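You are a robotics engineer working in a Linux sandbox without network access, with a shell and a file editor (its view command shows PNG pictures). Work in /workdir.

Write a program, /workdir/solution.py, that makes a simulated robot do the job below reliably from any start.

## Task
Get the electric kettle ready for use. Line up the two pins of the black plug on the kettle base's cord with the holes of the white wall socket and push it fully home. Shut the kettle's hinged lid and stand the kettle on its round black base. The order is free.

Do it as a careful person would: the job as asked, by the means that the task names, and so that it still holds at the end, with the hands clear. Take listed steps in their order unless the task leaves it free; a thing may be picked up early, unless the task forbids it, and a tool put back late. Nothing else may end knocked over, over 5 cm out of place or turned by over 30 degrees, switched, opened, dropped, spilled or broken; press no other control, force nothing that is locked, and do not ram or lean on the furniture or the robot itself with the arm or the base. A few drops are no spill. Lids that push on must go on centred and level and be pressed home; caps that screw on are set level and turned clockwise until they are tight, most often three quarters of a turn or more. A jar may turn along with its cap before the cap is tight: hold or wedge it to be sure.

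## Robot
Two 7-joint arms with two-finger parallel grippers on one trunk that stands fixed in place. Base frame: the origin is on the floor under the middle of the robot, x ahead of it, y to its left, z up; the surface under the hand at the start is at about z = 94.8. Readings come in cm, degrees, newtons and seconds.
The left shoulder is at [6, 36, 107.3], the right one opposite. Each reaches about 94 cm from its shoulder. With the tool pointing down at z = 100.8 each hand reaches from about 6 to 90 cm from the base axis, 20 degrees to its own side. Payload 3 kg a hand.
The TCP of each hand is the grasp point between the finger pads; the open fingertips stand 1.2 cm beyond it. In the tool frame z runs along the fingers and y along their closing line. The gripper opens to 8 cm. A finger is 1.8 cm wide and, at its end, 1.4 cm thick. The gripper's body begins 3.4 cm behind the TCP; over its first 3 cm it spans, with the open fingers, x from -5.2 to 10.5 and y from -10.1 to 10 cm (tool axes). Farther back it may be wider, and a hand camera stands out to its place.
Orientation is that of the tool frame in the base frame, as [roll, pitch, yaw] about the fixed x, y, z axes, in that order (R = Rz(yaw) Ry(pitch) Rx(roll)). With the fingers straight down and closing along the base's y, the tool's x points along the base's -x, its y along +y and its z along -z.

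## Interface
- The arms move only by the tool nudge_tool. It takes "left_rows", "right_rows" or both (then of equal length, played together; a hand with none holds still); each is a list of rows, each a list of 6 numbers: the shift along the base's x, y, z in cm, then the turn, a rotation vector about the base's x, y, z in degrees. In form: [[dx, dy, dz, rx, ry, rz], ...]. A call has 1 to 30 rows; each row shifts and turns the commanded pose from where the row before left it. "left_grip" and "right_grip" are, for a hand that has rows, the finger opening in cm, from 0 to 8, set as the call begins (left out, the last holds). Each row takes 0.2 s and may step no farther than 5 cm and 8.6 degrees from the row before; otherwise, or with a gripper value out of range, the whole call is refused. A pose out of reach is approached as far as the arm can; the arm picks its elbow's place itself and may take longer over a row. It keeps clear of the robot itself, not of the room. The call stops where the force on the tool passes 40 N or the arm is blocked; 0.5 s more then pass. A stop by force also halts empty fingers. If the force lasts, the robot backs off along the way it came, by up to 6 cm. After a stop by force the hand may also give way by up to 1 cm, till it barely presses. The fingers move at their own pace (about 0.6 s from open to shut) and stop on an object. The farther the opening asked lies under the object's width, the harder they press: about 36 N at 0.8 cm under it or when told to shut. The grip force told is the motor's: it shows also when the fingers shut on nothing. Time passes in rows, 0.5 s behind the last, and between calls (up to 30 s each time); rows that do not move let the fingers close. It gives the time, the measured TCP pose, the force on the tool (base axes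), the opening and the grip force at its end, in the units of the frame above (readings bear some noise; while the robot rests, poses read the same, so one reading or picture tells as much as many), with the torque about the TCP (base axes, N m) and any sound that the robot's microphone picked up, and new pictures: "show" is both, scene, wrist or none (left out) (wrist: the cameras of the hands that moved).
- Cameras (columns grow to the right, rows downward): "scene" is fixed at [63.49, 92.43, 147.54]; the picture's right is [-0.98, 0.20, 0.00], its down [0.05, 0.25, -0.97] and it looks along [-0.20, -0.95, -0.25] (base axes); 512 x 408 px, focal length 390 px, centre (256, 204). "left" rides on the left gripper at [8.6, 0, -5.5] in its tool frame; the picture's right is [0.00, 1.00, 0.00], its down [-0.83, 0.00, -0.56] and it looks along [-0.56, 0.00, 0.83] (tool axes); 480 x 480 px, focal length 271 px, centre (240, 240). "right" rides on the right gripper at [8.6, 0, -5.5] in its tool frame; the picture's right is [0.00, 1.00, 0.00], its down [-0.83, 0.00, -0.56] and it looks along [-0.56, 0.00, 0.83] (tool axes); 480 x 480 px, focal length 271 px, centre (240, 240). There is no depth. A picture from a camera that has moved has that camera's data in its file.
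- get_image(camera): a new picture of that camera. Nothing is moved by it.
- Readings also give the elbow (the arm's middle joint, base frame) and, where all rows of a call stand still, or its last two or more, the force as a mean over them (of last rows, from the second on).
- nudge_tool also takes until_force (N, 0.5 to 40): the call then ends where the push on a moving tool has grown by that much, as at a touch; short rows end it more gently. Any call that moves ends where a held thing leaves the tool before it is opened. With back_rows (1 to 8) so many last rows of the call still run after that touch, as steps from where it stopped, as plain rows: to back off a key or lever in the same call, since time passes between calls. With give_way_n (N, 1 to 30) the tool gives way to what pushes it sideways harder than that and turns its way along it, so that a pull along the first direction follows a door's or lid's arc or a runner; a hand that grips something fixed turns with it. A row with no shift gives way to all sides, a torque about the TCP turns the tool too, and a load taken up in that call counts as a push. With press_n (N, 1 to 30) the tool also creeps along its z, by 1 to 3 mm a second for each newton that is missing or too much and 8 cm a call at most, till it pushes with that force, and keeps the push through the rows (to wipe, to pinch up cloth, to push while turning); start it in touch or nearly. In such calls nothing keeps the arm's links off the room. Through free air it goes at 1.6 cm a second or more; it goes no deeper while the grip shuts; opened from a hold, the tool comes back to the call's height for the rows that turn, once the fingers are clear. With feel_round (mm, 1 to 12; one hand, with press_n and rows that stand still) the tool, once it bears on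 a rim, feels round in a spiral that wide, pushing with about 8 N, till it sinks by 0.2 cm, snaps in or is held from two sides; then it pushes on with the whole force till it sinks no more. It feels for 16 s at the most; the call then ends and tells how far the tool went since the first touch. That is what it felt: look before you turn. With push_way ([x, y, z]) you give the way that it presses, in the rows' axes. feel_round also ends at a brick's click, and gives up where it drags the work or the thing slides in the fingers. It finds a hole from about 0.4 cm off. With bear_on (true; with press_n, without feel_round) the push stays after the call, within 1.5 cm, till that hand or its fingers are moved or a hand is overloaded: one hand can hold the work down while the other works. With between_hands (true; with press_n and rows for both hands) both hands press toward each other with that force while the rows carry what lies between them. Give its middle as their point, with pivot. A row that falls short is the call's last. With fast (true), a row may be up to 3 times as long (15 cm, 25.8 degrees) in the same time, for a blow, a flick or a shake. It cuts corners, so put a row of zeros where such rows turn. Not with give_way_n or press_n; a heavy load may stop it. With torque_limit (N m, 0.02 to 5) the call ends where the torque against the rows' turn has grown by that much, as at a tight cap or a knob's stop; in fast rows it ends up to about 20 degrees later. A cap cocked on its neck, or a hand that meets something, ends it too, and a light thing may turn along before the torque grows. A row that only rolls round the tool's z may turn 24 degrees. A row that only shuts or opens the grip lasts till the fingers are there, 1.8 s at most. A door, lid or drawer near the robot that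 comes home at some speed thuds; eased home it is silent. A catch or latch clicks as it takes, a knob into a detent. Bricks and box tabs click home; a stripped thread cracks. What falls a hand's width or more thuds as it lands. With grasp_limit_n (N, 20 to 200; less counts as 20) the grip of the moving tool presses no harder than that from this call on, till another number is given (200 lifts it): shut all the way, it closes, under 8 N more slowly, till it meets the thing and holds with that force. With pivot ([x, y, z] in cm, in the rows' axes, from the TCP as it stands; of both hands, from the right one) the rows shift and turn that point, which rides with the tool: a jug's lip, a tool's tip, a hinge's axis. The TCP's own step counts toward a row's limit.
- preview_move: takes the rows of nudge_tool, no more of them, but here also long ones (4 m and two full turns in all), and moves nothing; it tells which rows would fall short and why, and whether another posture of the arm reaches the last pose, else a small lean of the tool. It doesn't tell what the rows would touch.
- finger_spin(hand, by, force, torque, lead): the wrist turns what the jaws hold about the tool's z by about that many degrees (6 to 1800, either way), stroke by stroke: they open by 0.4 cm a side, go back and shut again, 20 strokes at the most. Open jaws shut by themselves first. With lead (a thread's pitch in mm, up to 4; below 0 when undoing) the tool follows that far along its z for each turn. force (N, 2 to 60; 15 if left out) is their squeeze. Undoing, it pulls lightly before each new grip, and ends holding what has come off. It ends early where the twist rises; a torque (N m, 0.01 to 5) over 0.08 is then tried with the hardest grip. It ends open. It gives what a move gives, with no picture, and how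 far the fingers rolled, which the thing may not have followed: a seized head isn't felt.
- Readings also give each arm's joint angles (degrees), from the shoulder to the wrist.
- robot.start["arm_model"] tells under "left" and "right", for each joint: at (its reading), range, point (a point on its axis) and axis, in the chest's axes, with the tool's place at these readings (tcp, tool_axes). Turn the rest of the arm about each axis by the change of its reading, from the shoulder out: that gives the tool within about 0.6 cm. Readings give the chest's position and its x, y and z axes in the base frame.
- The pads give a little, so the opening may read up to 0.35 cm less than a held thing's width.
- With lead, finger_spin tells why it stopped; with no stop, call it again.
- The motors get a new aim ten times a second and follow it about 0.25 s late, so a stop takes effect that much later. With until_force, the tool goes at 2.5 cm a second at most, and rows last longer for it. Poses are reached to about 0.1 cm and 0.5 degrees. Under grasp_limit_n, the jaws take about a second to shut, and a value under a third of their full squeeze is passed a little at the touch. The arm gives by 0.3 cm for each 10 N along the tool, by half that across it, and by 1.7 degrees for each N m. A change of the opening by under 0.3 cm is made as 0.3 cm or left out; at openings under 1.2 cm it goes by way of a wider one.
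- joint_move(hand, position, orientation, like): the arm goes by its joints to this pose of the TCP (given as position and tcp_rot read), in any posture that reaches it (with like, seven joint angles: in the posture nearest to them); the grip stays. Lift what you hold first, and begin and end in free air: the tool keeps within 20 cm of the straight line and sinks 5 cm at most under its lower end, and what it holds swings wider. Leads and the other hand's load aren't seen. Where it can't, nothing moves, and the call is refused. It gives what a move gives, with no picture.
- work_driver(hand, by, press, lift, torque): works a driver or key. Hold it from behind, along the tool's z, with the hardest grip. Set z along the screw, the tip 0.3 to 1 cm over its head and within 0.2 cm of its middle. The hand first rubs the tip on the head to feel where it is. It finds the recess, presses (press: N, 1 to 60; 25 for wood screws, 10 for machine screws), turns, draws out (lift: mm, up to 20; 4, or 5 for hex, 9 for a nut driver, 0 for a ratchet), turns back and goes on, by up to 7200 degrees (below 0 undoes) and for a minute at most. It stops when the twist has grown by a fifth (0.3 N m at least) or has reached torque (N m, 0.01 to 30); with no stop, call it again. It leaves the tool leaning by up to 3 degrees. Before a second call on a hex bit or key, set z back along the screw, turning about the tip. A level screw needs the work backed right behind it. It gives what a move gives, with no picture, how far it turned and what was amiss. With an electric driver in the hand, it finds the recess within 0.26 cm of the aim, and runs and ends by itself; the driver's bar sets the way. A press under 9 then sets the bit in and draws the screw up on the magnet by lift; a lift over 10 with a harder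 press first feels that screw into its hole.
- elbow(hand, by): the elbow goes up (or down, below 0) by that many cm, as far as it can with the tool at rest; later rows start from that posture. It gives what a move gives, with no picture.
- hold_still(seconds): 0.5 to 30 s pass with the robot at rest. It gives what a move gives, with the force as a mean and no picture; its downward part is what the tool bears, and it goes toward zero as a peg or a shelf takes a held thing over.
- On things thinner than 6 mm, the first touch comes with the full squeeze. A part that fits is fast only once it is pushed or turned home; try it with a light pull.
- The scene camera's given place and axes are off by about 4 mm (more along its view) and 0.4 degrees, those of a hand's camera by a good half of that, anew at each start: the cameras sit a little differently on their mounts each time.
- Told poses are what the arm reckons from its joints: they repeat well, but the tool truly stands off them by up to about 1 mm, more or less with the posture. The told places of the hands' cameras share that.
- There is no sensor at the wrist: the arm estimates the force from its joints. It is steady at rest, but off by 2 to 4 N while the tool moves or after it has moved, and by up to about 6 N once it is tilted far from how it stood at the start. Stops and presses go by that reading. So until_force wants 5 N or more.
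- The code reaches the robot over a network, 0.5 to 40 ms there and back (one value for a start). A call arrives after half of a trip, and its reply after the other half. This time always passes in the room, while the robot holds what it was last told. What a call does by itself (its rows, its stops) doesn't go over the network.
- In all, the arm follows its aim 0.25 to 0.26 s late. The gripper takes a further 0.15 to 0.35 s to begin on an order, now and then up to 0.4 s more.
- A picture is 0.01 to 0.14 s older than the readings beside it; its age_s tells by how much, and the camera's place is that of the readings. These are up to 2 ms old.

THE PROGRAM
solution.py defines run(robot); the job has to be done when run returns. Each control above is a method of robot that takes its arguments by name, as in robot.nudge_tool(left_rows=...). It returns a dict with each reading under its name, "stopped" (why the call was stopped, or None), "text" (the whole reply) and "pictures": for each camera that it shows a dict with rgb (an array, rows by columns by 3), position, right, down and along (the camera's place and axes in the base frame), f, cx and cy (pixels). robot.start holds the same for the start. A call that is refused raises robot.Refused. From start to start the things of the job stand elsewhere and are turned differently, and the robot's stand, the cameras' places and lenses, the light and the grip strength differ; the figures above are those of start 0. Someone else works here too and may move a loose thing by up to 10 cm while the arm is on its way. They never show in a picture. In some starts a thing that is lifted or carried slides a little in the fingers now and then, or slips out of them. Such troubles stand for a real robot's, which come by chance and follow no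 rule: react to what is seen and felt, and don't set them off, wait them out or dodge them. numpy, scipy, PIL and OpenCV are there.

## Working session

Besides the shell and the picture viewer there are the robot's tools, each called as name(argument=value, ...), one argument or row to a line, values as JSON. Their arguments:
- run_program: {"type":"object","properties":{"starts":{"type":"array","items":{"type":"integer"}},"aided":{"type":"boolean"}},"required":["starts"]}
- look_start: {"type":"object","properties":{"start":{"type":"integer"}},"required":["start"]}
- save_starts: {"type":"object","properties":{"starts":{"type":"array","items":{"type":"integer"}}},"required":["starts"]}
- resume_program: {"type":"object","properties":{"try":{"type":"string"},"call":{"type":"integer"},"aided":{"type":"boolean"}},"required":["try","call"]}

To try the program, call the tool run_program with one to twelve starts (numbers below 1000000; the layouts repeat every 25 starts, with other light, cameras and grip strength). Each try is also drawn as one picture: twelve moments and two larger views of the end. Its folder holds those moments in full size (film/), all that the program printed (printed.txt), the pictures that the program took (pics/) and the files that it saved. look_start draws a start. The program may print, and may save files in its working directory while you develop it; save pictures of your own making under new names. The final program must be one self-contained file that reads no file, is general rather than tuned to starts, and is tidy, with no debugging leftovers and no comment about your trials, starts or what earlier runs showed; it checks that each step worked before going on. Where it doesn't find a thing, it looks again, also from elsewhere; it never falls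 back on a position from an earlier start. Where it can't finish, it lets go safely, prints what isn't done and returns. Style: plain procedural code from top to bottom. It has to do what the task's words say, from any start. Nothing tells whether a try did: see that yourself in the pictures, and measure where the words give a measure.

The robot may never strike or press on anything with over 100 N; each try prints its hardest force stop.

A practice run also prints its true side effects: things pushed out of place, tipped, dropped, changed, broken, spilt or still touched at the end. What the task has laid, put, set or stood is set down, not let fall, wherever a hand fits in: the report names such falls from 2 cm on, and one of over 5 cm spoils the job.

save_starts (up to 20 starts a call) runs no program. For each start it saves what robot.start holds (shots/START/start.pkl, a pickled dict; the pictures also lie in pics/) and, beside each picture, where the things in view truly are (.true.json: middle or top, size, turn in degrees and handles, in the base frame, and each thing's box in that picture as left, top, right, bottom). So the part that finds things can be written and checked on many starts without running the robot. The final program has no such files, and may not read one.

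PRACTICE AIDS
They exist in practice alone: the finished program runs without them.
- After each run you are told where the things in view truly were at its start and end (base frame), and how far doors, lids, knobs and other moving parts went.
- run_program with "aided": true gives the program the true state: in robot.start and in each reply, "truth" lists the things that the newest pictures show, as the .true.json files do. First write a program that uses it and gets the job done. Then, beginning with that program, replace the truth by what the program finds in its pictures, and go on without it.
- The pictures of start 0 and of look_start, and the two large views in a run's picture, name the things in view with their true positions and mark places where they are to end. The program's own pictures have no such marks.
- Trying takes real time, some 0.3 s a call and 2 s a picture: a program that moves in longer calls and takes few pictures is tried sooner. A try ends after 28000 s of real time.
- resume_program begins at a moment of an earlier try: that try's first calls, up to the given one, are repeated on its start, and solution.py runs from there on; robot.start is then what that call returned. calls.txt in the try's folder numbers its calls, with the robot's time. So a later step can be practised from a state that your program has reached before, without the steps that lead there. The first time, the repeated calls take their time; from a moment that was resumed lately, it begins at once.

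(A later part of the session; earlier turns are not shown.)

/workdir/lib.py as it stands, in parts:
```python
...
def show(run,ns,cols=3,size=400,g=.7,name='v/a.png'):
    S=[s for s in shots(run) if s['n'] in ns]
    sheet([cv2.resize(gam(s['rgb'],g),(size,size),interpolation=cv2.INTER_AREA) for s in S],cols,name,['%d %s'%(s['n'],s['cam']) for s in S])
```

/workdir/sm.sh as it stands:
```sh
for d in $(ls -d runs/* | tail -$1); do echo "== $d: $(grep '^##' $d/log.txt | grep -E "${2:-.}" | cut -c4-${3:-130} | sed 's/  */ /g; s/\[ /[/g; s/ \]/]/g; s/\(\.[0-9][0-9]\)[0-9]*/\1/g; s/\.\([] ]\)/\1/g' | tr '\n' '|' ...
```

```bash
cd /workdir && sh sm.sh 6 'TROU|CAU|FEEL|pushed|seated|kettle_grasp|Not|before|Trace|REFUSED|plug_gap'; cat runs/025_start105/printed.txt; cut -c1-170 runs/025_start105/log.txt | sed -n '100,175p'
```

```text
== runs/025_start100: 79 TROUBLE plug_in the plug has slipped out of the fingers|89 plug_gap 0.11 [-1.38 0.19 0.1] [-4.1 -6.79 -1.4]|137 pushed snap [-21.2 -4.7 0]|147 plug_gap 0.92 [-0.06 -0.07 -0.03] [0.08 1.37 0.09]|210 TROUBLE stand_kettle the kettle has been moved|284 seated 0.65 [0.27 0.16 0.12] 1.02 0.10|
== runs/025_start105: 93 pushed snap [-19.8 0.7 -3.7]|104 plug_gap 0.93 [0.02 -0.05 -0.01] [0.08 0.65 0.33]|173 seated 0.76 [0.41 0.19 0.02] 0.71 0.10|
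== runs/025_start106: 100 pushed snap [-24.7 -4.4 -4.9]|110 plug_gap 0.92 [-0.12 -0.08 -0.07] [-0.04 0.65 -0.45]|215 seated 0.75 [0.37 0.35 -0.2] 0.88 0.09|
== runs/025_start108: 72 TROUBLE plug_in the plug has slipped out of the fingers|81 plug_gap 0.13 [-1.38 0.05 -0.1] [2.11 -9.66 1.37]|129 pushed snap [-17 -2.3 -4.1]|138 plug_gap 0.92 [-0.04 0.02 0.14] [-0.12 0.35 0.48]|161 TROUBLE stand_kettle the kettle is not between the fingers|275 seated 0.74 [0.35 0.06 0.06] 0.35 0.06|
== runs/025_start119: 139 FEEL clock: 258.2|154 pushed [-37.5 -4.1 -3.5]|162 pushed snap [-24.8 -2.9 -0.6]|173 plug_gap 0.91 [-0.08 0 -0.05] [-0.17 1.61 -0.01]|217 REFUSED {'position': [28.2, 24.0, 132.2], 'like': [65.3, -76.7, -11.2, 143.7, -28.9, 81.1, -78.5]}|287 seated 0.74 [0.17 0.23 0.26] 0.75 0.08|
== runs/025_start124: 89 plug_before_socket 0.55 0.99 [0.2 -0.07 -0.18]|101 FEEL clock: 189.8|106 pushed [-34.1 -4.6 -1.9]|112 pushed snap [-17.9 -2.8 -0.2]|123 plug_gap 0.90 [-0.08 -0.01 -0.07] [0.02 0.86 0.28]|148 TROUBLE stand_kettle the kettle is not between the fingers|261 seated 0.77 [0.33 0.06 0.23] 0.79 0.06|
96 166.4 plug_in>fetch_plug>glide r [86.5, -16.54, 105.17] [0, 38, 17, 82, -139, 23, -46] F [1.7, 0.5, -0.5] M [-0.07, 0.0, 0.22] w 7.98   
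97 168.7 plug_in>plug_gap>look>travel>take_posture r [90.86, -19.7, 118.89] [-3, 42, 29, 65, -94, 48, -5] F [1.6, 0.6, -0.5] M [-0.02, -0.03, 0.13] w 7.98   
98 170.4 plug_in>plug_gap>look>travel>take_posture r [86.57, -16.47, 113.11] [-6, 56, 51, 43, -50, 75, 27] F [0.3, 0.1, 0.2] M [-0.04, -0.17, 0.05] w 7.98   
99 171.3 plug_in>plug_gap>look>snap r [86.55, -16.47, 113.09] [-6, 55, 51, 43, -49, 75, 27] F [0.4, 1.7, 0.0] M [-0.16, -0.16, 0.02] w 7.98   
100 173.3 plug_in>plug_gap>look>travel>take_posture r [87.44, -22.75, 111.24] [-26, 58, 60, 57, -19, 60, -3] F [-0.3, 1.1, -0.3] M [-0.15, 0.0, 0.03] w 7.98   
101 174.2 plug_in>plug_gap>look>snap r [87.4, -22.75, 111.31] [-26, 58, 60, 57, -19, 60, -3] F [-0.1, 0.5, -0.8] M [-0.04, -0.02, 0.06] w 7.98   
102 176.6 plug_in>plug_gap>look>travel>take_posture r [86.28, -19.04, 110.03] [-24, 54, 62, 65, -46, 57, 49] F [-0.1, -0.2, 0.3] M [-0.04, -0.09, 0.08] w 7.98   
103 178.5 plug_in>plug_gap>look>travel>take_posture r [84.91, -14.14, 111.33] [-21, 48, 59, 75, -69, 52, 100] F [0.5, -1.0, -0.8] M [0.02, -0.02, 0.14] w 7.98   
104 179.4 plug_in>plug_gap>look>snap r [84.9, -14.14, 111.31] [-21, 48, 59, 75, -69, 52, 99] F [0.2, -0.9, -0.7] M [0.0, -0.04, 0.15] w 7.98   
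## 104 plug_gap 0.9312508014069886 [ 0.02 -0.05 -0.01] [0.08 0.65 0.33]
105 181.0 stand_kettle>find_base>look>travel>take_posture r [82.9, -11.06, 115.82] [-17, 42, 55, 72, -50, 53, 90] F [1.8, -1.1, 0.6] M [0.03, 0.13, 0.13] w 7.98   
106 182.2 stand_kettle>find_base>look>travel>take_posture r [75.84, -1.96, 111.6] [-13, 43, 58, 75, -39, 59, 82] F [0.1, 0.6, -0.9] M [0.04, -0.11, -0.01] w 7.98   
107 183.1 stand_kettle>find_base>look>snap r [75.85, -1.98, 111.59] [-13, 43, 58, 75, -39, 59, 83] F [0.2, 0.3, -1.2] M [0.08, -0.12, 0.0] w 7.98   
108 185.2 stand_kettle>find_base>look>travel>take_posture r [80.88, -13.4, 110.21] [-25, 56, 59, 62, 4, 67, 44] F [-1.3, 1.7, -1.4] M [0.01, -0.08, 0.03] w 7.98   
109 186.2 stand_kettle>find_base>look>snap r [80.87, -13.46, 110.23] [-25, 56, 59, 62, 4, 67, 44] F [-1.3, 1.5, -1.5] M [0.03, -0.08, 0.03] w 7.98   
110 188.8 stand_kettle>find_base>look>travel>take_posture r [80.66, -7.68, 113.2] [-6, 33, 31, 80, 21, 40, 104] F [-0.3, 1.5, -1.2] M [-0.18, -0.01, 0.05] w 7.98   
111 189.7 stand_kettle>find_base>look>snap r [80.67, -7.69, 113.18] [-6, 33, 31, 80, 21, 40, 104] F [-0.4, 1.4, -1.0] M [-0.18, -0.01, 0.05] w 7.98   
112 193.3 stand_kettle>find_kettle>look>travel>take_posture r [66.08, -19.89, 117.35] [-10, 5, 15, 105, 45, 67, 88] F [0.9, 1.4, -0.4] M [0.0, 0.09, 0.22] w 7.98   
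113 194.9 stand_kettle>find_kettle>look>travel>take_posture r [48.55, -26.75, 128.16] [-10, -24, -4, 131, 70, 93, 72] F [1.7, 1.4, -0.3] M [-0.01, 0.12, 0.32] w 7.98   
114 196.5 stand_kettle>find_kettle>look>snap r [48.47, -26.84, 128.13] [-10, -24, -4, 131, 70, 94, 72] F [1.6, 1.8, 0.4] M [-0.1, 0.12, 0.33] w 7.98   
115 198.7 stand_kettle>find_kettle>look>travel>take_posture r [59.56, -26.49, 133.59] [-8, 3, -6, 95, 71, 108, 93] F [-1.0, -0.9, -2.2] M [0.28, 0.05, 0.2] w 7.98   
116 200.4 stand_kettle>find_kettle>look>travel>take_posture r [65.92, -18.44, 129.42] [13, 30, -25, 60, 71, 122, 114] F [-0.4, -0.3, 0.2] M [0.13, -0.09, 0.14] w 7.98   
117 201.3 stand_kettle>find_kettle>look>snap r [65.9, -18.46, 129.45] [13, 30, -25, 60, 71, 122, 114] F [0.0, -0.3, 0.1] M [0.14, -0.03, 0.19] w 7.98   
118 204.8 stand_kettle>find_kettle>look>travel>travel>take_posture r [57.9, -41.17, 133.69] [1, 7, -22, 74, 34, 115, 59] F [0.0, 0.4, -1.3] M [0.05, -0.08, 0.13] w 7.98  
119 206.8 stand_kettle>find_kettle>look>travel>travel>take_posture r [40.41, -60.08, 139.28] [-12, -17, -17, 87, -5, 109, 5] F [0.9, 1.2, -2.1] M [-0.03, 0.16, 0.08] w 7.
120 208.9 stand_kettle>find_kettle>look>travel>take_posture l [52.37, 11.63, 131.95] [24, 10, -11, 71, 33, 119, -12] F [2.1, -1.1, -0.1] M [0.25, 0.08, -0.32] w 7.98   
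121 209.8 stand_kettle>find_kettle>look>snap l [52.43, 11.72, 131.97] [24, 10, -11, 71, 33, 119, -11] F [2.0, -0.6, -0.1] M [0.17, 0.02, -0.37] w 7.98   
122 212.5 stand_kettle>find_kettle>look>travel>take_posture l [57.92, 7.98, 131.62] [23, 14, -5, 65, 25, 107, -80] F [1.7, 0.7, -0.2] M [-0.02, 0.11, -0.16] w 7.98   
123 214.8 stand_kettle>find_kettle>look>travel>take_posture l [62.95, 4.23, 132.98] [22, 19, 2, 58, 16, 95, -148] F [1.7, 0.0, 1.2] M [0.0, 0.08, -0.14] w 7.98   
124 215.7 stand_kettle>find_kettle>look>snap l [62.95, 4.22, 132.96] [22, 19, 2, 58, 16, 95, -148] F [1.3, -0.1, 0.4] M [0.01, 0.03, -0.15] w 7.98   
125 219.5 stand_kettle>carry_kettle>take_kettle>come_to_kettle>travel>travel>take_posture l [58.51, 33.86, 139.41] [13, -1, -12, 72, 2, 102, -68] F [1.0, -0.4, 0.2] M [0.
126 222.1 stand_kettle>carry_kettle>take_kettle>come_to_kettle>travel>travel>take_posture l [40.37, 60.16, 139.31] [11, -20, -33, 87, -11, 110, 11] F [1.5, -0.4, 1.6] M [
127 224.8 stand_kettle>carry_kettle>take_kettle>come_to_kettle>travel>take_posture r [50.08, -41.01, 130.05] [21, -35, -17, 123, -21, 70, 18] F [0.9, -0.5, 0.4] M [0.07, 
128 226.6 stand_kettle>carry_kettle>take_kettle>come_to_kettle>travel>take_posture r [38.67, -12.5, 119.44] [52, -52, -16, 160, -35, 30, 30] F [0.5, 0.4, 0.3] M [-0.05, -
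129 227.5 stand_kettle>carry_kettle>take_kettle>come_to_kettle>check_kettle>snap r [38.7, -12.51, 119.46] [52, -52, -16, 160, -34, 30, 29] F [0.4, 0.5, 0.2] M [-0.06, -0.
130 228.5 stand_kettle>carry_kettle>take_kettle>come_to_kettle r [38.71, -12.5, 119.46] [52, -52, -16, 160, -34, 30, 29] F [0.6, 0.5, 0.5] M [-0.07, -0.02, 0.1] w 5.98   
131 232.8 stand_kettle>carry_kettle>take_kettle>reach>glide r [43.42, -9.7, 111.93] [45, -33, -15, 159, -41, 9, 35] F [-2.3, -2.0, 2.0] M [0.0, -0.18, 0.07] w 5.98   
132 233.9 stand_kettle>carry_kettle>take_kettle>take r [43.42, -9.72, 111.93] [45, -33, -16, 159, -41, 9, 35] F [-1.3, -1.4, 0.1] M [0.01, -0.27, 0.0] w 2.37   
133 235.4 stand_kettle>carry_kettle>glide r [43.5, -9.48, 114.18] [48, -35, -17, 157, -38, 14, 32] F [-1.4, 1.7, -9.6] M [-0.27, 0.2, -0.01] w 2.37   
134 236.3 stand_kettle>carry_kettle>lead_kettle>kettle_grasp>snap r [43.52, -9.48, 114.17] [47, -35, -16, 157, -38, 14, 32] F [-1.7, 0.5, -9.2] M [-0.37, 0.22, 0.02] w 2.
135 237.4 stand_kettle>carry_kettle>lead_kettle>follow>take_posture r [43.47, -9.55, 114.1] [48, -35, -17, 158, -38, 13, 32] F [-2.0, 0.7, -9.9] M [-0.37, 0.19, 0.02] w 2
136 238.9 stand_kettle>carry_kettle>lead_kettle>follow>take_posture r [44.52, -13.66, 114.18] [58, -43, -35, 160, -31, 15, 7] F [-1.5, 1.4, -9.5] M [-0.47, 0.2, 0.01] w 2
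137 239.8 stand_kettle>carry_kettle>lead_kettle>kettle_grasp>snap r [44.45, -13.68, 114.15] [59, -43, -35, 160, -31, 16, 6] F [-1.0, 0.7, -9.0] M [-0.49, 0.27, 0.03] w 2.
138 241.4 stand_kettle>carry_kettle>lead_kettle>follow>take_posture r [45.76, -17.62, 114.19] [66, -52, -48, 158, -27, 24, -15] F [-0.5, 1.5, -10.4] M [-0.49, 0.11, 0.01]
139 242.6 stand_kettle>carry_kettle>lead_kettle>follow>take_posture r [47.27, -21.13, 114.22] [72, -60, -57, 152, -24, 36, -34] F [-0.5, 2.2, -10.3] M [-0.53, 0.13, 0.1] 
140 243.5 stand_kettle>carry_kettle>lead_kettle>kettle_grasp>snap r [47.3, -21.16, 114.16] [72, -60, -58, 152, -24, 36, -34] F [0.8, 1.9, -9.7] M [-0.65, 0.2, 0.19] w 2.3
141 244.9 stand_kettle>carry_kettle>lead_kettle>follow>take_posture r [48.94, -24.39, 114.19] [76, -63, -63, 144, -19, 49, -50] F [-0.2, 0.7, -9.7] M [-0.43, -0.01, 0.06]
142 246.1 stand_kettle>carry_kettle>lead_kettle>follow>take_posture r [49.52, -24.04, 114.11] [71, -58, -60, 148, -18, 40, -44] F [-0.6, 0.5, -10.3] M [-0.5, 0.06, 0.03] 
143 247.0 stand_kettle>carry_kettle>lead_kettle>kettle_grasp>snap r [49.45, -24.01, 114.22] [71, -58, -60, 148, -18, 40, -44] F [0.2, 0.0, -10.4] M [-0.47, 0.12, 0.07] w 
144 248.3 stand_kettle>carry_kettle>lead_kettle>follow>take_posture r [50.12, -23.42, 114.14] [67, -53, -56, 151, -18, 31, -35] F [0.2, -1.7, -9.2] M [-0.38, 0.11, 0.12] 
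145 249.2 stand_kettle>carry_kettle>lead_kettle>follow>take_posture r [52.05, -23.05, 114.95] [68, -49, -56, 149, -17, 27, -31] F [-0.4, 0.2, -9.6] M [-0.5, 0.19, 0.11] w
146 250.1 stand_kettle>carry_kettle>lead_kettle>kettle_grasp>snap r [52.03, -23.03, 114.97] [68, -49, -56, 149, -17, 27, -31] F [-0.1, 0.3, -9.8] M [-0.48, 0.2, 0.11] w 2
147 251.3 stand_kettle>carry_kettle>lead_kettle>follow>take_posture r [53.98, -22.61, 115.71] [68, -44, -54, 147, -16, 24, -26] F [-0.3, 0.7, -11.3] M [-0.4, 0.04, 0.09] 
148 252.3 stand_kettle>carry_kettle>lead_kettle>follow>take_posture r [56.93, -21.94, 115.72] [68, -35, -54, 144, -14, 18, -21] F [-1.1, 0.8, -8.5] M [-0.58, 0.25, -0.03]
149 253.2 stand_kettle>carry_kettle>lead_kettle>kettle_grasp>snap r [56.97, -21.87, 115.7] [68, -35, -54, 144, -14, 18, -21] F [-1.5, 1.2, -8.5] M [-0.57, 0.25, -0.03] w 
150 254.5 stand_kettle>carry_kettle>lead_kettle>follow>take_posture r [60.06, -21.1, 115.67] [68, -26, -54, 140, -12, 13, -14] F [-1.0, 0.1, -8.7] M [-0.35, 0.29, 0.02] w
151 255.5 stand_kettle>carry_kettle>lead_kettle>follow>take_posture r [63.29, -20.21, 115.75] [69, -17, -54, 135, -9, 11, -8] F [-0.9, 1.9, -9.7] M [-0.42, 0.28, -0.03] w
152 256.4 stand_kettle>carry_kettle>lead_kettle>kettle_grasp>snap r [63.24, -20.16, 115.71] [69, -17, -54, 135, -9, 11, -8] F [-0.3, 1.5, -9.2] M [-0.4, 0.33, 0.02] w 2.3
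153 257.8 stand_kettle>carry_kettle>lead_kettle>follow>take_posture r [66.55, -19.28, 115.73] [70, -8, -54, 130, -4, 9, -2] F [-0.3, 0.3, -10.6] M [-0.26, 0.37, 0.08] w 2
154 258.8 stand_kettle>carry_kettle>lead_kettle>follow>take_posture r [67.12, -15.17, 115.67] [65, -2, -47, 126, -11, 9, 11] F [-0.2, 0.8, -8.7] M [-0.3, 0.4, 0.05] w 2.3
155 260.4 stand_kettle>carry_kettle>lead_kettle>kettle_grasp>snap r [67.18, -15.09, 115.74] [66, -2, -47, 126, -10, 10, 11] F [0.1, 0.8, -9.2] M [-0.25, 0.35, 0.05] w 2.3
156 261.9 stand_kettle>carry_kettle>lead_kettle>follow>take_posture r [67.7, -11.07, 115.69] [65, 2, -44, 122, -17, 12, 24] F [-1.1, 0.2, -9.7] M [-0.24, 0.35, 0.17] w 2.
157 262.9 stand_kettle>carry_kettle>lead_kettle>follow>take_posture r [68.31, -7.0, 115.75] [67, 7, -44, 116, -22, 15, 35] F [-1.2, 0.2, -9.8] M [-0.16, 0.35, 0.01] w 2.3
158 263.8 stand_kettle>carry_kettle>lead_kettle>kettle_grasp>snap r [68.29, -6.99, 115.75] [67, 7, -44, 116, -22, 15, 35] F [-1.0, -0.1, -10.2] M [-0.13, 0.33, 0.08] w 2.
159 265.2 stand_kettle>carry_kettle>lead_kettle>follow>take_posture r [72.54, -6.1, 115.79] [59, 15, -37, 107, -9, 16, 24] F [-0.9, 0.9, -9.9] M [-0.15, 0.22, -0.03] w 2.
160 266.3 stand_kettle>carry_kettle>lead_kettle>follow>take_posture r [76.79, -5.13, 115.72] [51, 22, -31, 97, -1, 19, 18] F [-0.7, 0.1, -9.6] M [-0.22, 0.26, 0.09] w 2.3
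161 267.2 stand_kettle>carry_kettle>lead_kettle>kettle_grasp>snap r [76.78, -5.16, 115.75] [51, 22, -31, 97, -1, 19, 18] F [-0.3, 0.2, -9.1] M [-0.22, 0.3, 0.08] w 2.37  
162 268.4 stand_kettle>carry_kettle>kettle_grasp>snap r [76.78, -5.16, 115.75] [51, 22, -31, 97, -1, 19, 18] F [-0.2, 0.3, -9.1] M [-0.22, 0.3, 0.08] w 2.37   
163 269.7 stand_kettle>carry_kettle>glide r [76.68, -5.07, 114.97] [51, 23, -30, 98, -1, 18, 18] F [-0.4, 1.0, -7.8] M [-0.27, 0.39, 0.06] w 2.37   
164 272.6 stand_kettle>carry_kettle>set_down>glide r [76.59, -5.06, 113.48] [51, 24, -31, 99, -2, 16, 19] F [0.5, 2.2, -4.7] M [-0.32, 0.22, 0.03] w 2.37  stopped in row 
165 275.5 stand_kettle>carry_kettle>release r [76.44, -5.07, 113.49] [51, 23, -31, 100, -2, 15, 19] F [-1.1, 2.6, -1.8] M [-0.27, -0.36, -0.08] w 8.0   
166 277.2 stand_kettle>carry_kettle>glide r [70.26, -6.29, 119.62] [62, 9, -38, 109, -16, 21, 29] F [1.7, 2.3, -1.8] M [-0.13, -0.11, 0.02] w 8.0   
167 279.4 stand_kettle>kettle_seated>look>travel>take_posture r [65.21, -0.61, 119.81] [68, 8, -38, 104, -7, 38, 73] F [1.3, -0.6, 0.9] M [0.05, 0.05, 0.19] w 8.0   
168 280.4 stand_kettle>kettle_seated>look>snap r [65.21, -0.62, 119.83] [68, 8, -38, 104, -7, 38, 72] F [1.0, -0.5, 0.8] M [0.05, 0.02, 0.18] w 8.0   
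169 282.4 stand_kettle>kettle_seated>look>travel>take_posture r [68.91, -6.34, 120.72] [55, 12, -36, 94, 27, 53, 62] F [-0.4, 0.3, 0.6] M [-0.15, -0.02, 0.08] w 8.0   
170 283.8 stand_kettle>kettle_seated>look>travel>take_posture r [72.81, -12.3, 124.63] [40, 14, -34, 88, 55, 64, 49] F [-0.4, 1.0, -3.0] M [0.11, -0.12, 0.0] w 8.0   
```

View /workdir/runs/025_start105/film.png

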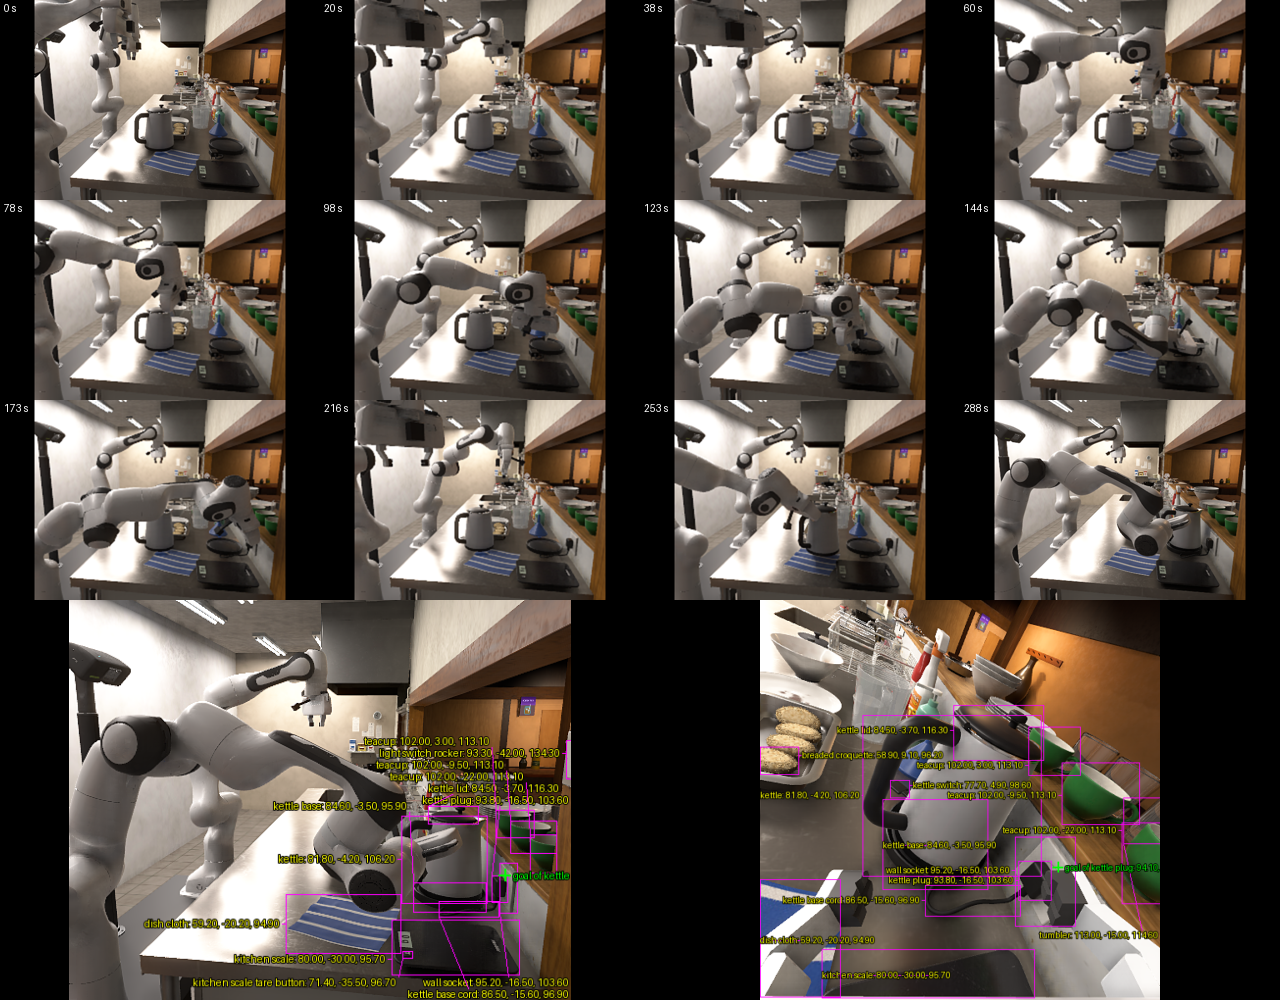

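```bash
cd /workdir && for r in "025_start108 154 166" "025_start124 141 152" "025_start100 74 82" "025_start108 66 75"; do set -- $r; echo "== $1"; awk -v a=$2 -v b=$3 '($1>=a && $1<=b) || ($1=="##" && $2>=a && $2<=b)' runs/$1/log.txt | sed 's/stand_kettle>//; s/plug_in>fetch_plug>//' | cut -c1-260; done
```

```text
== 025_start108
154 275.6 find_kettle>look>travel>take_posture l [48.32, 14.74, 132.94] [29, 4, -2, 72, -1, 123, -99] F [-1.4, 2.7, 1.3] M [-0.29, -0.19, 0.06] w 8.0   
155 276.5 find_kettle>look>snap l [48.31, 14.74, 132.94] [29, 4, -2, 72, -1, 123, -99] F [-2.3, 3.4, 1.2] M [-0.33, -0.26, 0.05] w 8.0   
156 279.4 turn_kettle>take_kettle>come_to_kettle>travel>take_posture l [37.64, 14.12, 130.97] [29, -21, 4, 104, 3, 107, -57] F [-0.6, 0.3, 0.5] M [-0.19, -0.06, -0.06] w 8.0   
157 281.1 turn_kettle>take_kettle>come_to_kettle>travel>take_posture l [27.85, 15.58, 122.8] [29, -47, 9, 136, 6, 91, -14] F [1.2, -0.6, 0.9] M [-0.22, 0.23, -0.04] w 8.0   
158 282.0 turn_kettle>take_kettle>come_to_kettle>check_kettle>snap l [27.87, 15.57, 122.81] [29, -47, 9, 136, 6, 91, -14] F [1.2, -0.4, 0.8] M [-0.24, 0.23, -0.03] w 8.0   
159 283.2 turn_kettle>take_kettle>come_to_kettle l [27.87, 15.57, 122.81] [29, -47, 9, 136, 6, 91, -14] F [1.3, -0.5, 0.7] M [-0.23, 0.24, -0.03] w 6.0   
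160 287.9 turn_kettle>take_kettle>reach>glide l [27.92, 15.46, 112.74] [30, -49, 10, 152, 8, 77, -14] F [-0.5, -0.6, 3.0] M [-0.05, 0.02, -0.05] w 6.0   
161 289.2 turn_kettle>take_kettle>take l [27.92, 15.46, 112.75] [30, -49, 10, 152, 8, 77, -14] F [-0.5, -0.6, 3.0] M [-0.05, 0.02, -0.04] w 0.0   
## 161 TROUBLE stand_kettle the kettle is not between the fingers
162 290.4 back_off>release l [27.92, 15.46, 112.75] [30, -49, 10, 152, 8, 77, -14] F [-0.5, -0.6, 3.0] M [-0.06, 0.02, -0.05] w 4.77   
163 294.5 back_off>glide l [27.9, 15.56, 121.74] [29, -48, 9, 138, 7, 89, -14] F [-1.6, -0.6, 0.3] M [0.02, -0.04, -0.04] w 4.77   
164 297.0 find_base>look>travel>travel>take_posture l [41.49, 33.54, 132.46] [10, -32, -5, 113, 1, 99, -4] F [-0.1, 0.3, 0.7] M [-0.06, -0.03, 0.04] w 4.77   
165 298.5 find_base>look>travel>travel>take_posture l [40.38, 60.07, 139.33] [-7, -17, -21, 87, -6, 109, 6] F [-0.4, -1.1, 0.2] M [0.03, 0.16, 0.08] w 4.77   
166 300.1 find_base>look>travel>take_posture r [65.69, -37.49, 128.96] [4, 6, -3, 79, -7, 90, 26] F [-2.0, 1.4, 0.7] M [-0.18, -0.28, -0.12] w 8.0   
== 025_start124
141 254.3 find_kettle>look>travel>take_posture l [50.77, 5.27, 128.5] [25, 10, -14, 91, 66, 116, 88] F [-2.5, -0.9, -0.7] M [-0.15, -0.31, 0.09] w 7.97   
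142 255.2 find_kettle>look>snap l [50.74, 5.25, 128.5] [25, 10, -14, 91, 66, 116, 88] F [-2.3, -1.1, -0.2] M [-0.12, -0.37, 0.11] w 7.97   
143 258.9 turn_kettle>take_kettle>come_to_kettle>travel>take_posture l [37.78, 1.92, 128.5] [18, -12, 10, 106, 42, 102, 33] F [-1.6, -1.5, -0.3] M [0.15, -0.27, -0.06] w 7.97   
144 260.9 turn_kettle>take_kettle>come_to_kettle>travel>take_posture l [29.24, 0.83, 122.8] [7, -33, 37, 120, 19, 88, -22] F [1.6, -0.6, 1.0] M [-0.01, -0.07, -0.14] w 7.97   
145 261.9 turn_kettle>take_kettle>come_to_kettle>check_kettle>snap l [29.25, 0.84, 122.82] [7, -33, 37, 120, 19, 88, -22] F [1.5, -0.4, 1.0] M [-0.02, -0.08, -0.15] w 7.97   
146 263.0 turn_kettle>take_kettle>come_to_kettle l [29.25, 0.84, 122.82] [7, -33, 37, 120, 19, 88, -22] F [1.6, -0.4, 1.1] M [-0.03, -0.07, -0.15] w 5.96   
147 267.8 turn_kettle>take_kettle>reach>glide l [29.28, 0.84, 112.67] [8, -33, 41, 134, 22, 73, -24] F [0.3, -0.2, 3.0] M [-0.05, 0.12, -0.02] w 5.96   
148 269.1 turn_kettle>take_kettle>take l [29.27, 0.84, 112.67] [8, -33, 41, 134, 22, 73, -24] F [0.4, -0.1, 2.9] M [-0.07, 0.11, -0.03] w 0.0   
## 148 TROUBLE stand_kettle the kettle is not between the fingers
149 270.4 back_off>release l [29.27, 0.84, 112.67] [8, -33, 41, 134, 22, 73, -24] F [0.3, -0.2, 3.0] M [-0.06, 0.11, -0.02] w 4.84   
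150 274.6 back_off>glide l [29.26, 0.88, 121.73] [8, -33, 36, 122, 19, 86, -22] F [-0.2, -0.1, 0.0] M [-0.05, -0.18, -0.12] w 4.84   
151 276.3 find_base>look>travel>travel>take_posture l [40.55, 16.17, 132.35] [10, -29, 12, 110, 9, 94, -11] F [-0.1, -0.9, 0.5] M [-0.01, -0.26, -0.32] w 4.84   
152 278.5 find_base>look>travel>travel>take_posture l [45.46, 37.72, 137.72] [11, -25, -10, 98, -1, 102, 0] F [0.0, -0.5, 2.6] M [0.07, 0.02, 0.0] w 4.84   
== 025_start100
74 136.8 grasp_plug>pick_plug r [76.66, -12.64, 101.55] [-8, 60, 59, 51, -46, 94, -160] F [0.6, 0.6, -0.3] M [0.13, -0.06, 0.19] w 4.39   
75 138.0 grasp_plug>pick_plug>reach>glide r [77.68, -12.59, 100.76] [-5, 63, 57, 45, -47, 96, -161] F [1.1, -0.6, 0.3] M [-0.14, -0.07, 0.16] w 4.39   
76 139.5 grasp_plug>pick_plug>reach>glide r [77.45, -12.61, 98.38] [-7, 63, 57, 50, -46, 92, -160] F [1.7, 1.2, 0.2] M [-0.03, 0.17, 0.22] w 4.39   
77 141.2 grasp_plug>pick_plug>take r [77.45, -12.6, 98.39] [-7, 63, 57, 50, -46, 92, -160] F [-0.3, -0.6, 0.9] M [0.23, -0.11, 0.1] w 3.58   
78 142.1 follow>take_posture r [76.85, -12.61, 100.89] [-8, 61, 58, 51, -45, 94, -160] F [1.4, -1.3, -1.9] M [-0.01, 0.02, -0.19] w 2.68   
79 142.6 follow>take_posture r [76.85, -12.62, 100.88] [-8, 61, 58, 51, -45, 94, -160] F [1.3, 0.0, -0.8] M [-0.19, 0.06, -0.13] w 0.0  stopped (right hand): the held thing left the tool; the commanded pose is now the measured 
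## 79 TROUBLE plug_in the plug has slipped out of the fingers
80 143.9 back_off>release r [76.84, -12.62, 100.87] [-8, 61, 58, 51, -45, 94, -160] F [1.2, 0.0, -0.9] M [-0.21, 0.06, -0.13] w 4.75   
81 147.1 back_off>glide r [77.17, -12.52, 106.81] [6, 64, 51, 25, -44, 106, -168] F [1.0, -0.3, -0.4] M [-0.09, -0.07, 0.02] w 4.75   
82 150.0 plug_in>plug_gap>look>travel>take_posture r [81.76, -12.8, 108.88] [9, 56, 38, 38, -54, 91, -86] F [0.5, 0.8, -1.9] M [-0.03, -0.04, 0.05] w 4.75   
== 025_start108
66 129.8 grasp_plug>pick_plug>travel>take_posture r [79.59, -20.99, 101.56] [-9, 51, 37, 57, -27, 84, -145] F [-0.7, 1.2, 0.9] M [-0.28, 0.0, -0.08] w 8.0   
67 130.8 grasp_plug>pick_plug>check_plug>snap r [79.59, -20.95, 101.53] [-9, 51, 37, 57, -27, 84, -145] F [-0.2, 1.2, 0.7] M [-0.23, 0.0, -0.01] w 8.0   
68 131.9 grasp_plug>pick_plug r [79.59, -20.95, 101.53] [-9, 51, 37, 57, -27, 84, -145] F [-0.3, 1.3, 0.8] M [-0.23, 0.0, -0.01] w 4.4   
69 133.1 grasp_plug>pick_plug>reach>glide r [80.37, -20.92, 100.68] [-6, 54, 36, 52, -28, 86, -146] F [-0.3, 1.4, 0.0] M [-0.18, 0.03, -0.11] w 4.4   
70 134.6 grasp_plug>pick_plug>reach>glide r [80.4, -21.01, 98.36] [-8, 54, 36, 56, -27, 81, -145] F [-1.8, 0.1, 1.1] M [-0.1, -0.18, 0.13] w 4.4   
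71 136.2 grasp_plug>pick_plug>take r [80.43, -20.98, 98.38] [-8, 54, 36, 56, -27, 81, -145] F [-2.3, 0.5, 1.2] M [-0.11, -0.32, -0.03] w 3.56   
72 137.7 follow>take_posture r [79.65, -21.0, 100.84] [-11, 53, 42, 57, -31, 84, -143] F [-1.5, 1.5, 0.2] M [-0.3, -0.18, -0.13] w 0.0  stopped (right hand): the held thing left the tool; the commanded pose is now the measured 
## 72 TROUBLE plug_in the plug has slipped out of the fingers
73 138.8 back_off>release r [79.65, -21.01, 100.85] [-11, 53, 42, 57, -31, 84, -143] F [-1.4, 1.5, 0.1] M [-0.31, -0.17, -0.13] w 4.84   
74 143.7 back_off>glide r [79.98, -21.01, 109.8] [5, 56, 19, 29, -15, 100, -152] F [-1.3, 0.1, 0.0] M [-0.14, -0.21, -0.09] w 4.84   
75 146.4 plug_in>plug_gap>look>travel>take_posture r [83.67, -19.11, 109.63] [16, 48, 4, 46, -26, 80, -81] F [-0.8, 1.3, 0.7] M [-0.11, 0.07, -0.17] w 4.84   
```

```bash
cd /workdir && cat lib.py | head -60; grep -E 'snap' runs/025_start108/log.txt | awk '$1>140 && $1<215 {print $1,$3,$4,$5,$6,$7}' | cut -c1-150; grep -E 'take ' runs/025_start108/log.txt runs/025_start124/log.txt | cut -c1-200
```

```text
import pickle, json, os, glob, numpy as np, cv2
def load(s):
    d=pickle.load(open(f'shots/{s}/start.pkl','rb'))
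    T={}
    for c in ['scene','right','left']:
        for t in json.load(open(f'shots/{s}/pics/000_{c}.true.json'))['things']:
            n=t['name']
            if 'top' in t: n+=' top'
            T.setdefault(n,dict(t))
            T[n]['box_'+c]=t.get('box')
    return d,T
def starts():
    return sorted(int(x) for x in os.listdir('shots') if os.path.exists(f'shots/{x}/start.pkl'))
def sheet(ims,cols,name,labels=None):
    h=max(i.shape[0] for i in ims); w=max(i.shape[1] for i in ims)
    rows=(len(ims)+cols-1)//cols
    S=np.zeros((rows*h,cols*w,3),np.uint8)
    for k,i in enumerate(ims):
        if i.ndim==2: i=np.dstack([i]*3)
        i=np.ascontiguousarray(i)
        if labels is not None: cv2.putText(i,str(labels[k]),(4,16),0,0.55,(255,255,0),2)
        S[k//cols*h:k//cols*h+i.shape[0],k%cols*w:k%cols*w+i.shape[1]]=i
    cv2.imwrite(name,S[:,:,::-1])
def proj(p,X):
    X=np.asarray(X,float)-p['position']
    z=X@p['along']
    return np.stack([p['cx']+p['f']*(X@p['right'])/z,p['cy']+p['f']*(X@p['down'])/z],-1)
def rect(p,z,x0,x1,y0,y1,res):
    xs=np.arange(x0,x1,res); ys=np.arange(y0,y1,res)
    X,Y=np.meshgrid(xs,ys,indexing='ij')
    uv=proj(p,np.stack([X,Y,np.full_like(X,z)],-1)).astype(np.float32)-0.5
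    return cv2.remap(p['rgb'],uv[...,0],uv[...,1],cv2.INTER_CUBIC)
def gam(im,g=0.6):
    return (255*(im/255.)**g).astype(np.uint8)
def pics(run):
    out=[]
    for f in sorted(glob.glob(run+'/pics/*.png')):
        p=json.load(open(f[:-4]+'.json')) if os.path.exists(f[:-4]+'.json') else {}
        for k in ['position','right','down','along']:
            if k in p: p[k]=np.array(p[k])
        p['rgb']=cv2.imread(f)[:,:,::-1].copy(); p['name']=os.path.basename(f)[:-4]; out.append(p)
    return out
def crop(im,u,v,r,size=480,g=0.6):
    M=np.array([[2*r/size,0,u-r+r/size-.5],[0,2*r/size,v-r+r/size-.5]])
    return gam(cv2.warpAffine(im,M,(size,size),flags=cv2.INTER_CUBIC|cv2.WARP_INVERSE_MAP),g)
def ray(p,u,v):
    d=p['along']+p['right']*(u-p['cx'])/p['f']+p['down']*(v-p['cy'])/p['f']; return d/np.linalg.norm(d)
def hit(p,u,v,val,ax=2):
    d=ray(p,u,v); return p['position']+d*(val-p['position'][ax])/d[ax]
def plane(p,o,a,b,ra,rb,res,grid=1.0,g=.7):
    A,B=np.meshgrid(np.arange(*ra,res),np.arange(*rb,res)[::-1])
    uv=proj(p,np.asarray(o)+A[...,None]*np.asarray(a)+B[...,None]*np.asarray(b)).astype(np.float32)-.5
    im=gam(cv2.remap(p['rgb'],uv[...,0],uv[...,1],cv2.INTER_CUBIC),g).copy()
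    for x in np.arange(np.ceil(ra[0]/grid)*grid,ra[1],grid):
        for y in np.arange(np.ceil(rb[0]/grid)*grid,rb[1],grid):
            c=(int(round((x-ra[0])/res)),im.shape[0]-1-int(round((y-rb[0])/res)))
            cv2.circle(im,c,2 if x%5==0 and y%5==0 else 1 if x%5==0 or y%5==0 else 0,(255,0,0) if x!=0 and y!=0 else (0,255,0),-1)
    return im
def shots(run):
    S=pickle.load(open('runs/'+run+'/shots.pkl','rb'))
142 stand_kettle>find_base>look>snap r [73.5, -12.84, 112.25]
144 stand_kettle>find_base>look>snap r [74.8, -10.37, 113.5]
147 stand_kettle>find_kettle>look>snap r [36.07, -10.02, 130.74]
149 stand_kettle>find_kettle>look>snap r [50.94, -3.59, 128.51]
153 stand_kettle>find_kettle>look>snap l [35.72, 25.69, 132.04]
155 stand_kettle>find_kettle>look>snap l [48.31, 14.74, 132.94]
158 stand_kettle>turn_kettle>take_kettle>come_to_kettle>check_kettle>snap l [27.87, 15.57, 122.81]
168 stand_kettle>find_base>look>snap r [70.99, -1.75, 111.65]
170 stand_kettle>find_base>look>snap r [75.79, -13.58, 111.2]
172 stand_kettle>find_base>look>snap r [76.88, -9.3, 113.38]
175 stand_kettle>find_kettle>look>snap r [36.18, -10.01, 130.69]
177 stand_kettle>find_kettle>look>snap r [51.02, -3.63, 128.46]
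181 stand_kettle>find_kettle>look>snap l [35.77, 25.77, 132.03]
183 stand_kettle>find_kettle>look>snap l [48.39, 14.84, 132.95]
188 stand_kettle>turn_kettle>take_kettle>come_to_kettle>check_kettle>snap r [28.97, 6.15, 122.79]
209 stand_kettle>find_kettle>look>snap r [31.63, -15.63, 133.4]
212 stand_kettle>find_kettle>look>snap r [45.55, -9.95, 133.07]
runs/025_start108/log.txt:71 136.2 plug_in>fetch_plug>grasp_plug>pick_plug>take r [80.43, -20.98, 98.38] [-8, 54, 36, 56, -27, 81, -145] F [-2.3, 0.5, 1.2] M [-0.11, -0.32, -0.03] w 3.56   
runs/025_start108/log.txt:105 202.2 plug_in>fetch_plug>grasp_plug>pick_plug>take r [79.81, -21.18, 98.33] [-15, 54, 46, 63, -36, 78, -135] F [-0.7, 1.0, 1.2] M [-0.15, -0.07, -0.02] w 3.56   
runs/025_start108/log.txt:161 289.2 stand_kettle>turn_kettle>take_kettle>take l [27.92, 15.46, 112.75] [30, -49, 10, 152, 8, 77, -14] F [-0.5, -0.6, 3.0] M [-0.05, 0.02, -0.04] w 0.0   
runs/025_start108/log.txt:191 347.6 stand_kettle>turn_kettle>take_kettle>take r [28.97, 6.13, 112.8] [50, -14, 10, 125, 3, 68, 106] F [-0.5, -0.3, 2.1] M [-0.04, -0.24, 0.03] w 2.38   
runs/025_start108/log.txt:230 404.4 stand_kettle>carry_kettle>take_kettle>take r [35.35, -8.54, 111.91] [76, -47, -43, 154, 15, 45, -77] F [-0.5, 0.6, 2.4] M [-0.32, -0.37, -0.05] w 2.38   
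runs/025_start124/log.txt:74 145.1 plug_in>fetch_plug>grasp_plug>pick_plug>take r [68.25, -0.57, 98.32] [0, 60, 61, 61, -53, 96, -201] F [0.2, 1.4, 0.9] M [-0.03, -0.01, 0.15] w 3.63   
runs/025_start124/log.txt:109 199.7 plug_in>fetch_plug>insert_plug>take r [91.87, -21.55, 104.45] [-19, 55, 43, 69, -90, 24, -115] F [-0.3, -0.5, 0.3] M [0.0, 0.06, -0.05] w 3.58   
runs/025_start124/log.txt:148 269.1 stand_kettle>turn_kettle>take_kettle>take l [29.27, 0.84, 112.67] [8, -33, 41, 134, 22, 73, -24] F [0.4, -0.1, 2.9] M [-0.07, 0.11, -0.03] w 0.0   
runs/025_start124/log.txt:179 328.0 stand_kettle>turn_kettle>take_kettle>take l [27.61, -6.05, 112.78] [6, -25, 50, 126, 20, 72, -12] F [0.3, 0.3, 1.9] M [0.02, 0.02, -0.05] w 2.39   
runs/025_start124/log.txt:217 385.7 stand_kettle>carry_kettle>take_kettle>take r [34.17, -12.82, 111.93] [61, -49, -35, 157, 21, 53, -84] F [1.3, -0.3, 0.8] M [0.09, -0.24, -0.21] w 2.39   
```

```bash
cd /workdir && sed -n 60,90p lib.py; python -c "
import lib
lib.show('025_start108',[153,158,181,188],4,320)"; cp v/a.png v/b.png;  python -c "
import lib
lib.show('025_start124',[142,145,168,176],4,320)"; grep snap runs/025_start124/log.txt | awk '$1>135 && $1<180 {printf "%s ",$1}'
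```

```text
    S=pickle.load(open('runs/'+run+'/shots.pkl','rb'))
    for s in S: s['rgb']=cv2.imdecode(s.pop('png'),1)
    return S
def show(run,ns,cols=3,size=400,g=.7,name='v/a.png'):
    S=[s for s in shots(run) if s['n'] in ns]
    sheet([cv2.resize(gam(s['rgb'],g),(size,size),interpolation=cv2.INTER_AREA) for s in S],cols,name,['%d %s'%(s['n'],s['cam']) for s in S])
136 140 142 145 156 158 160 164 167 171 173 176 
```

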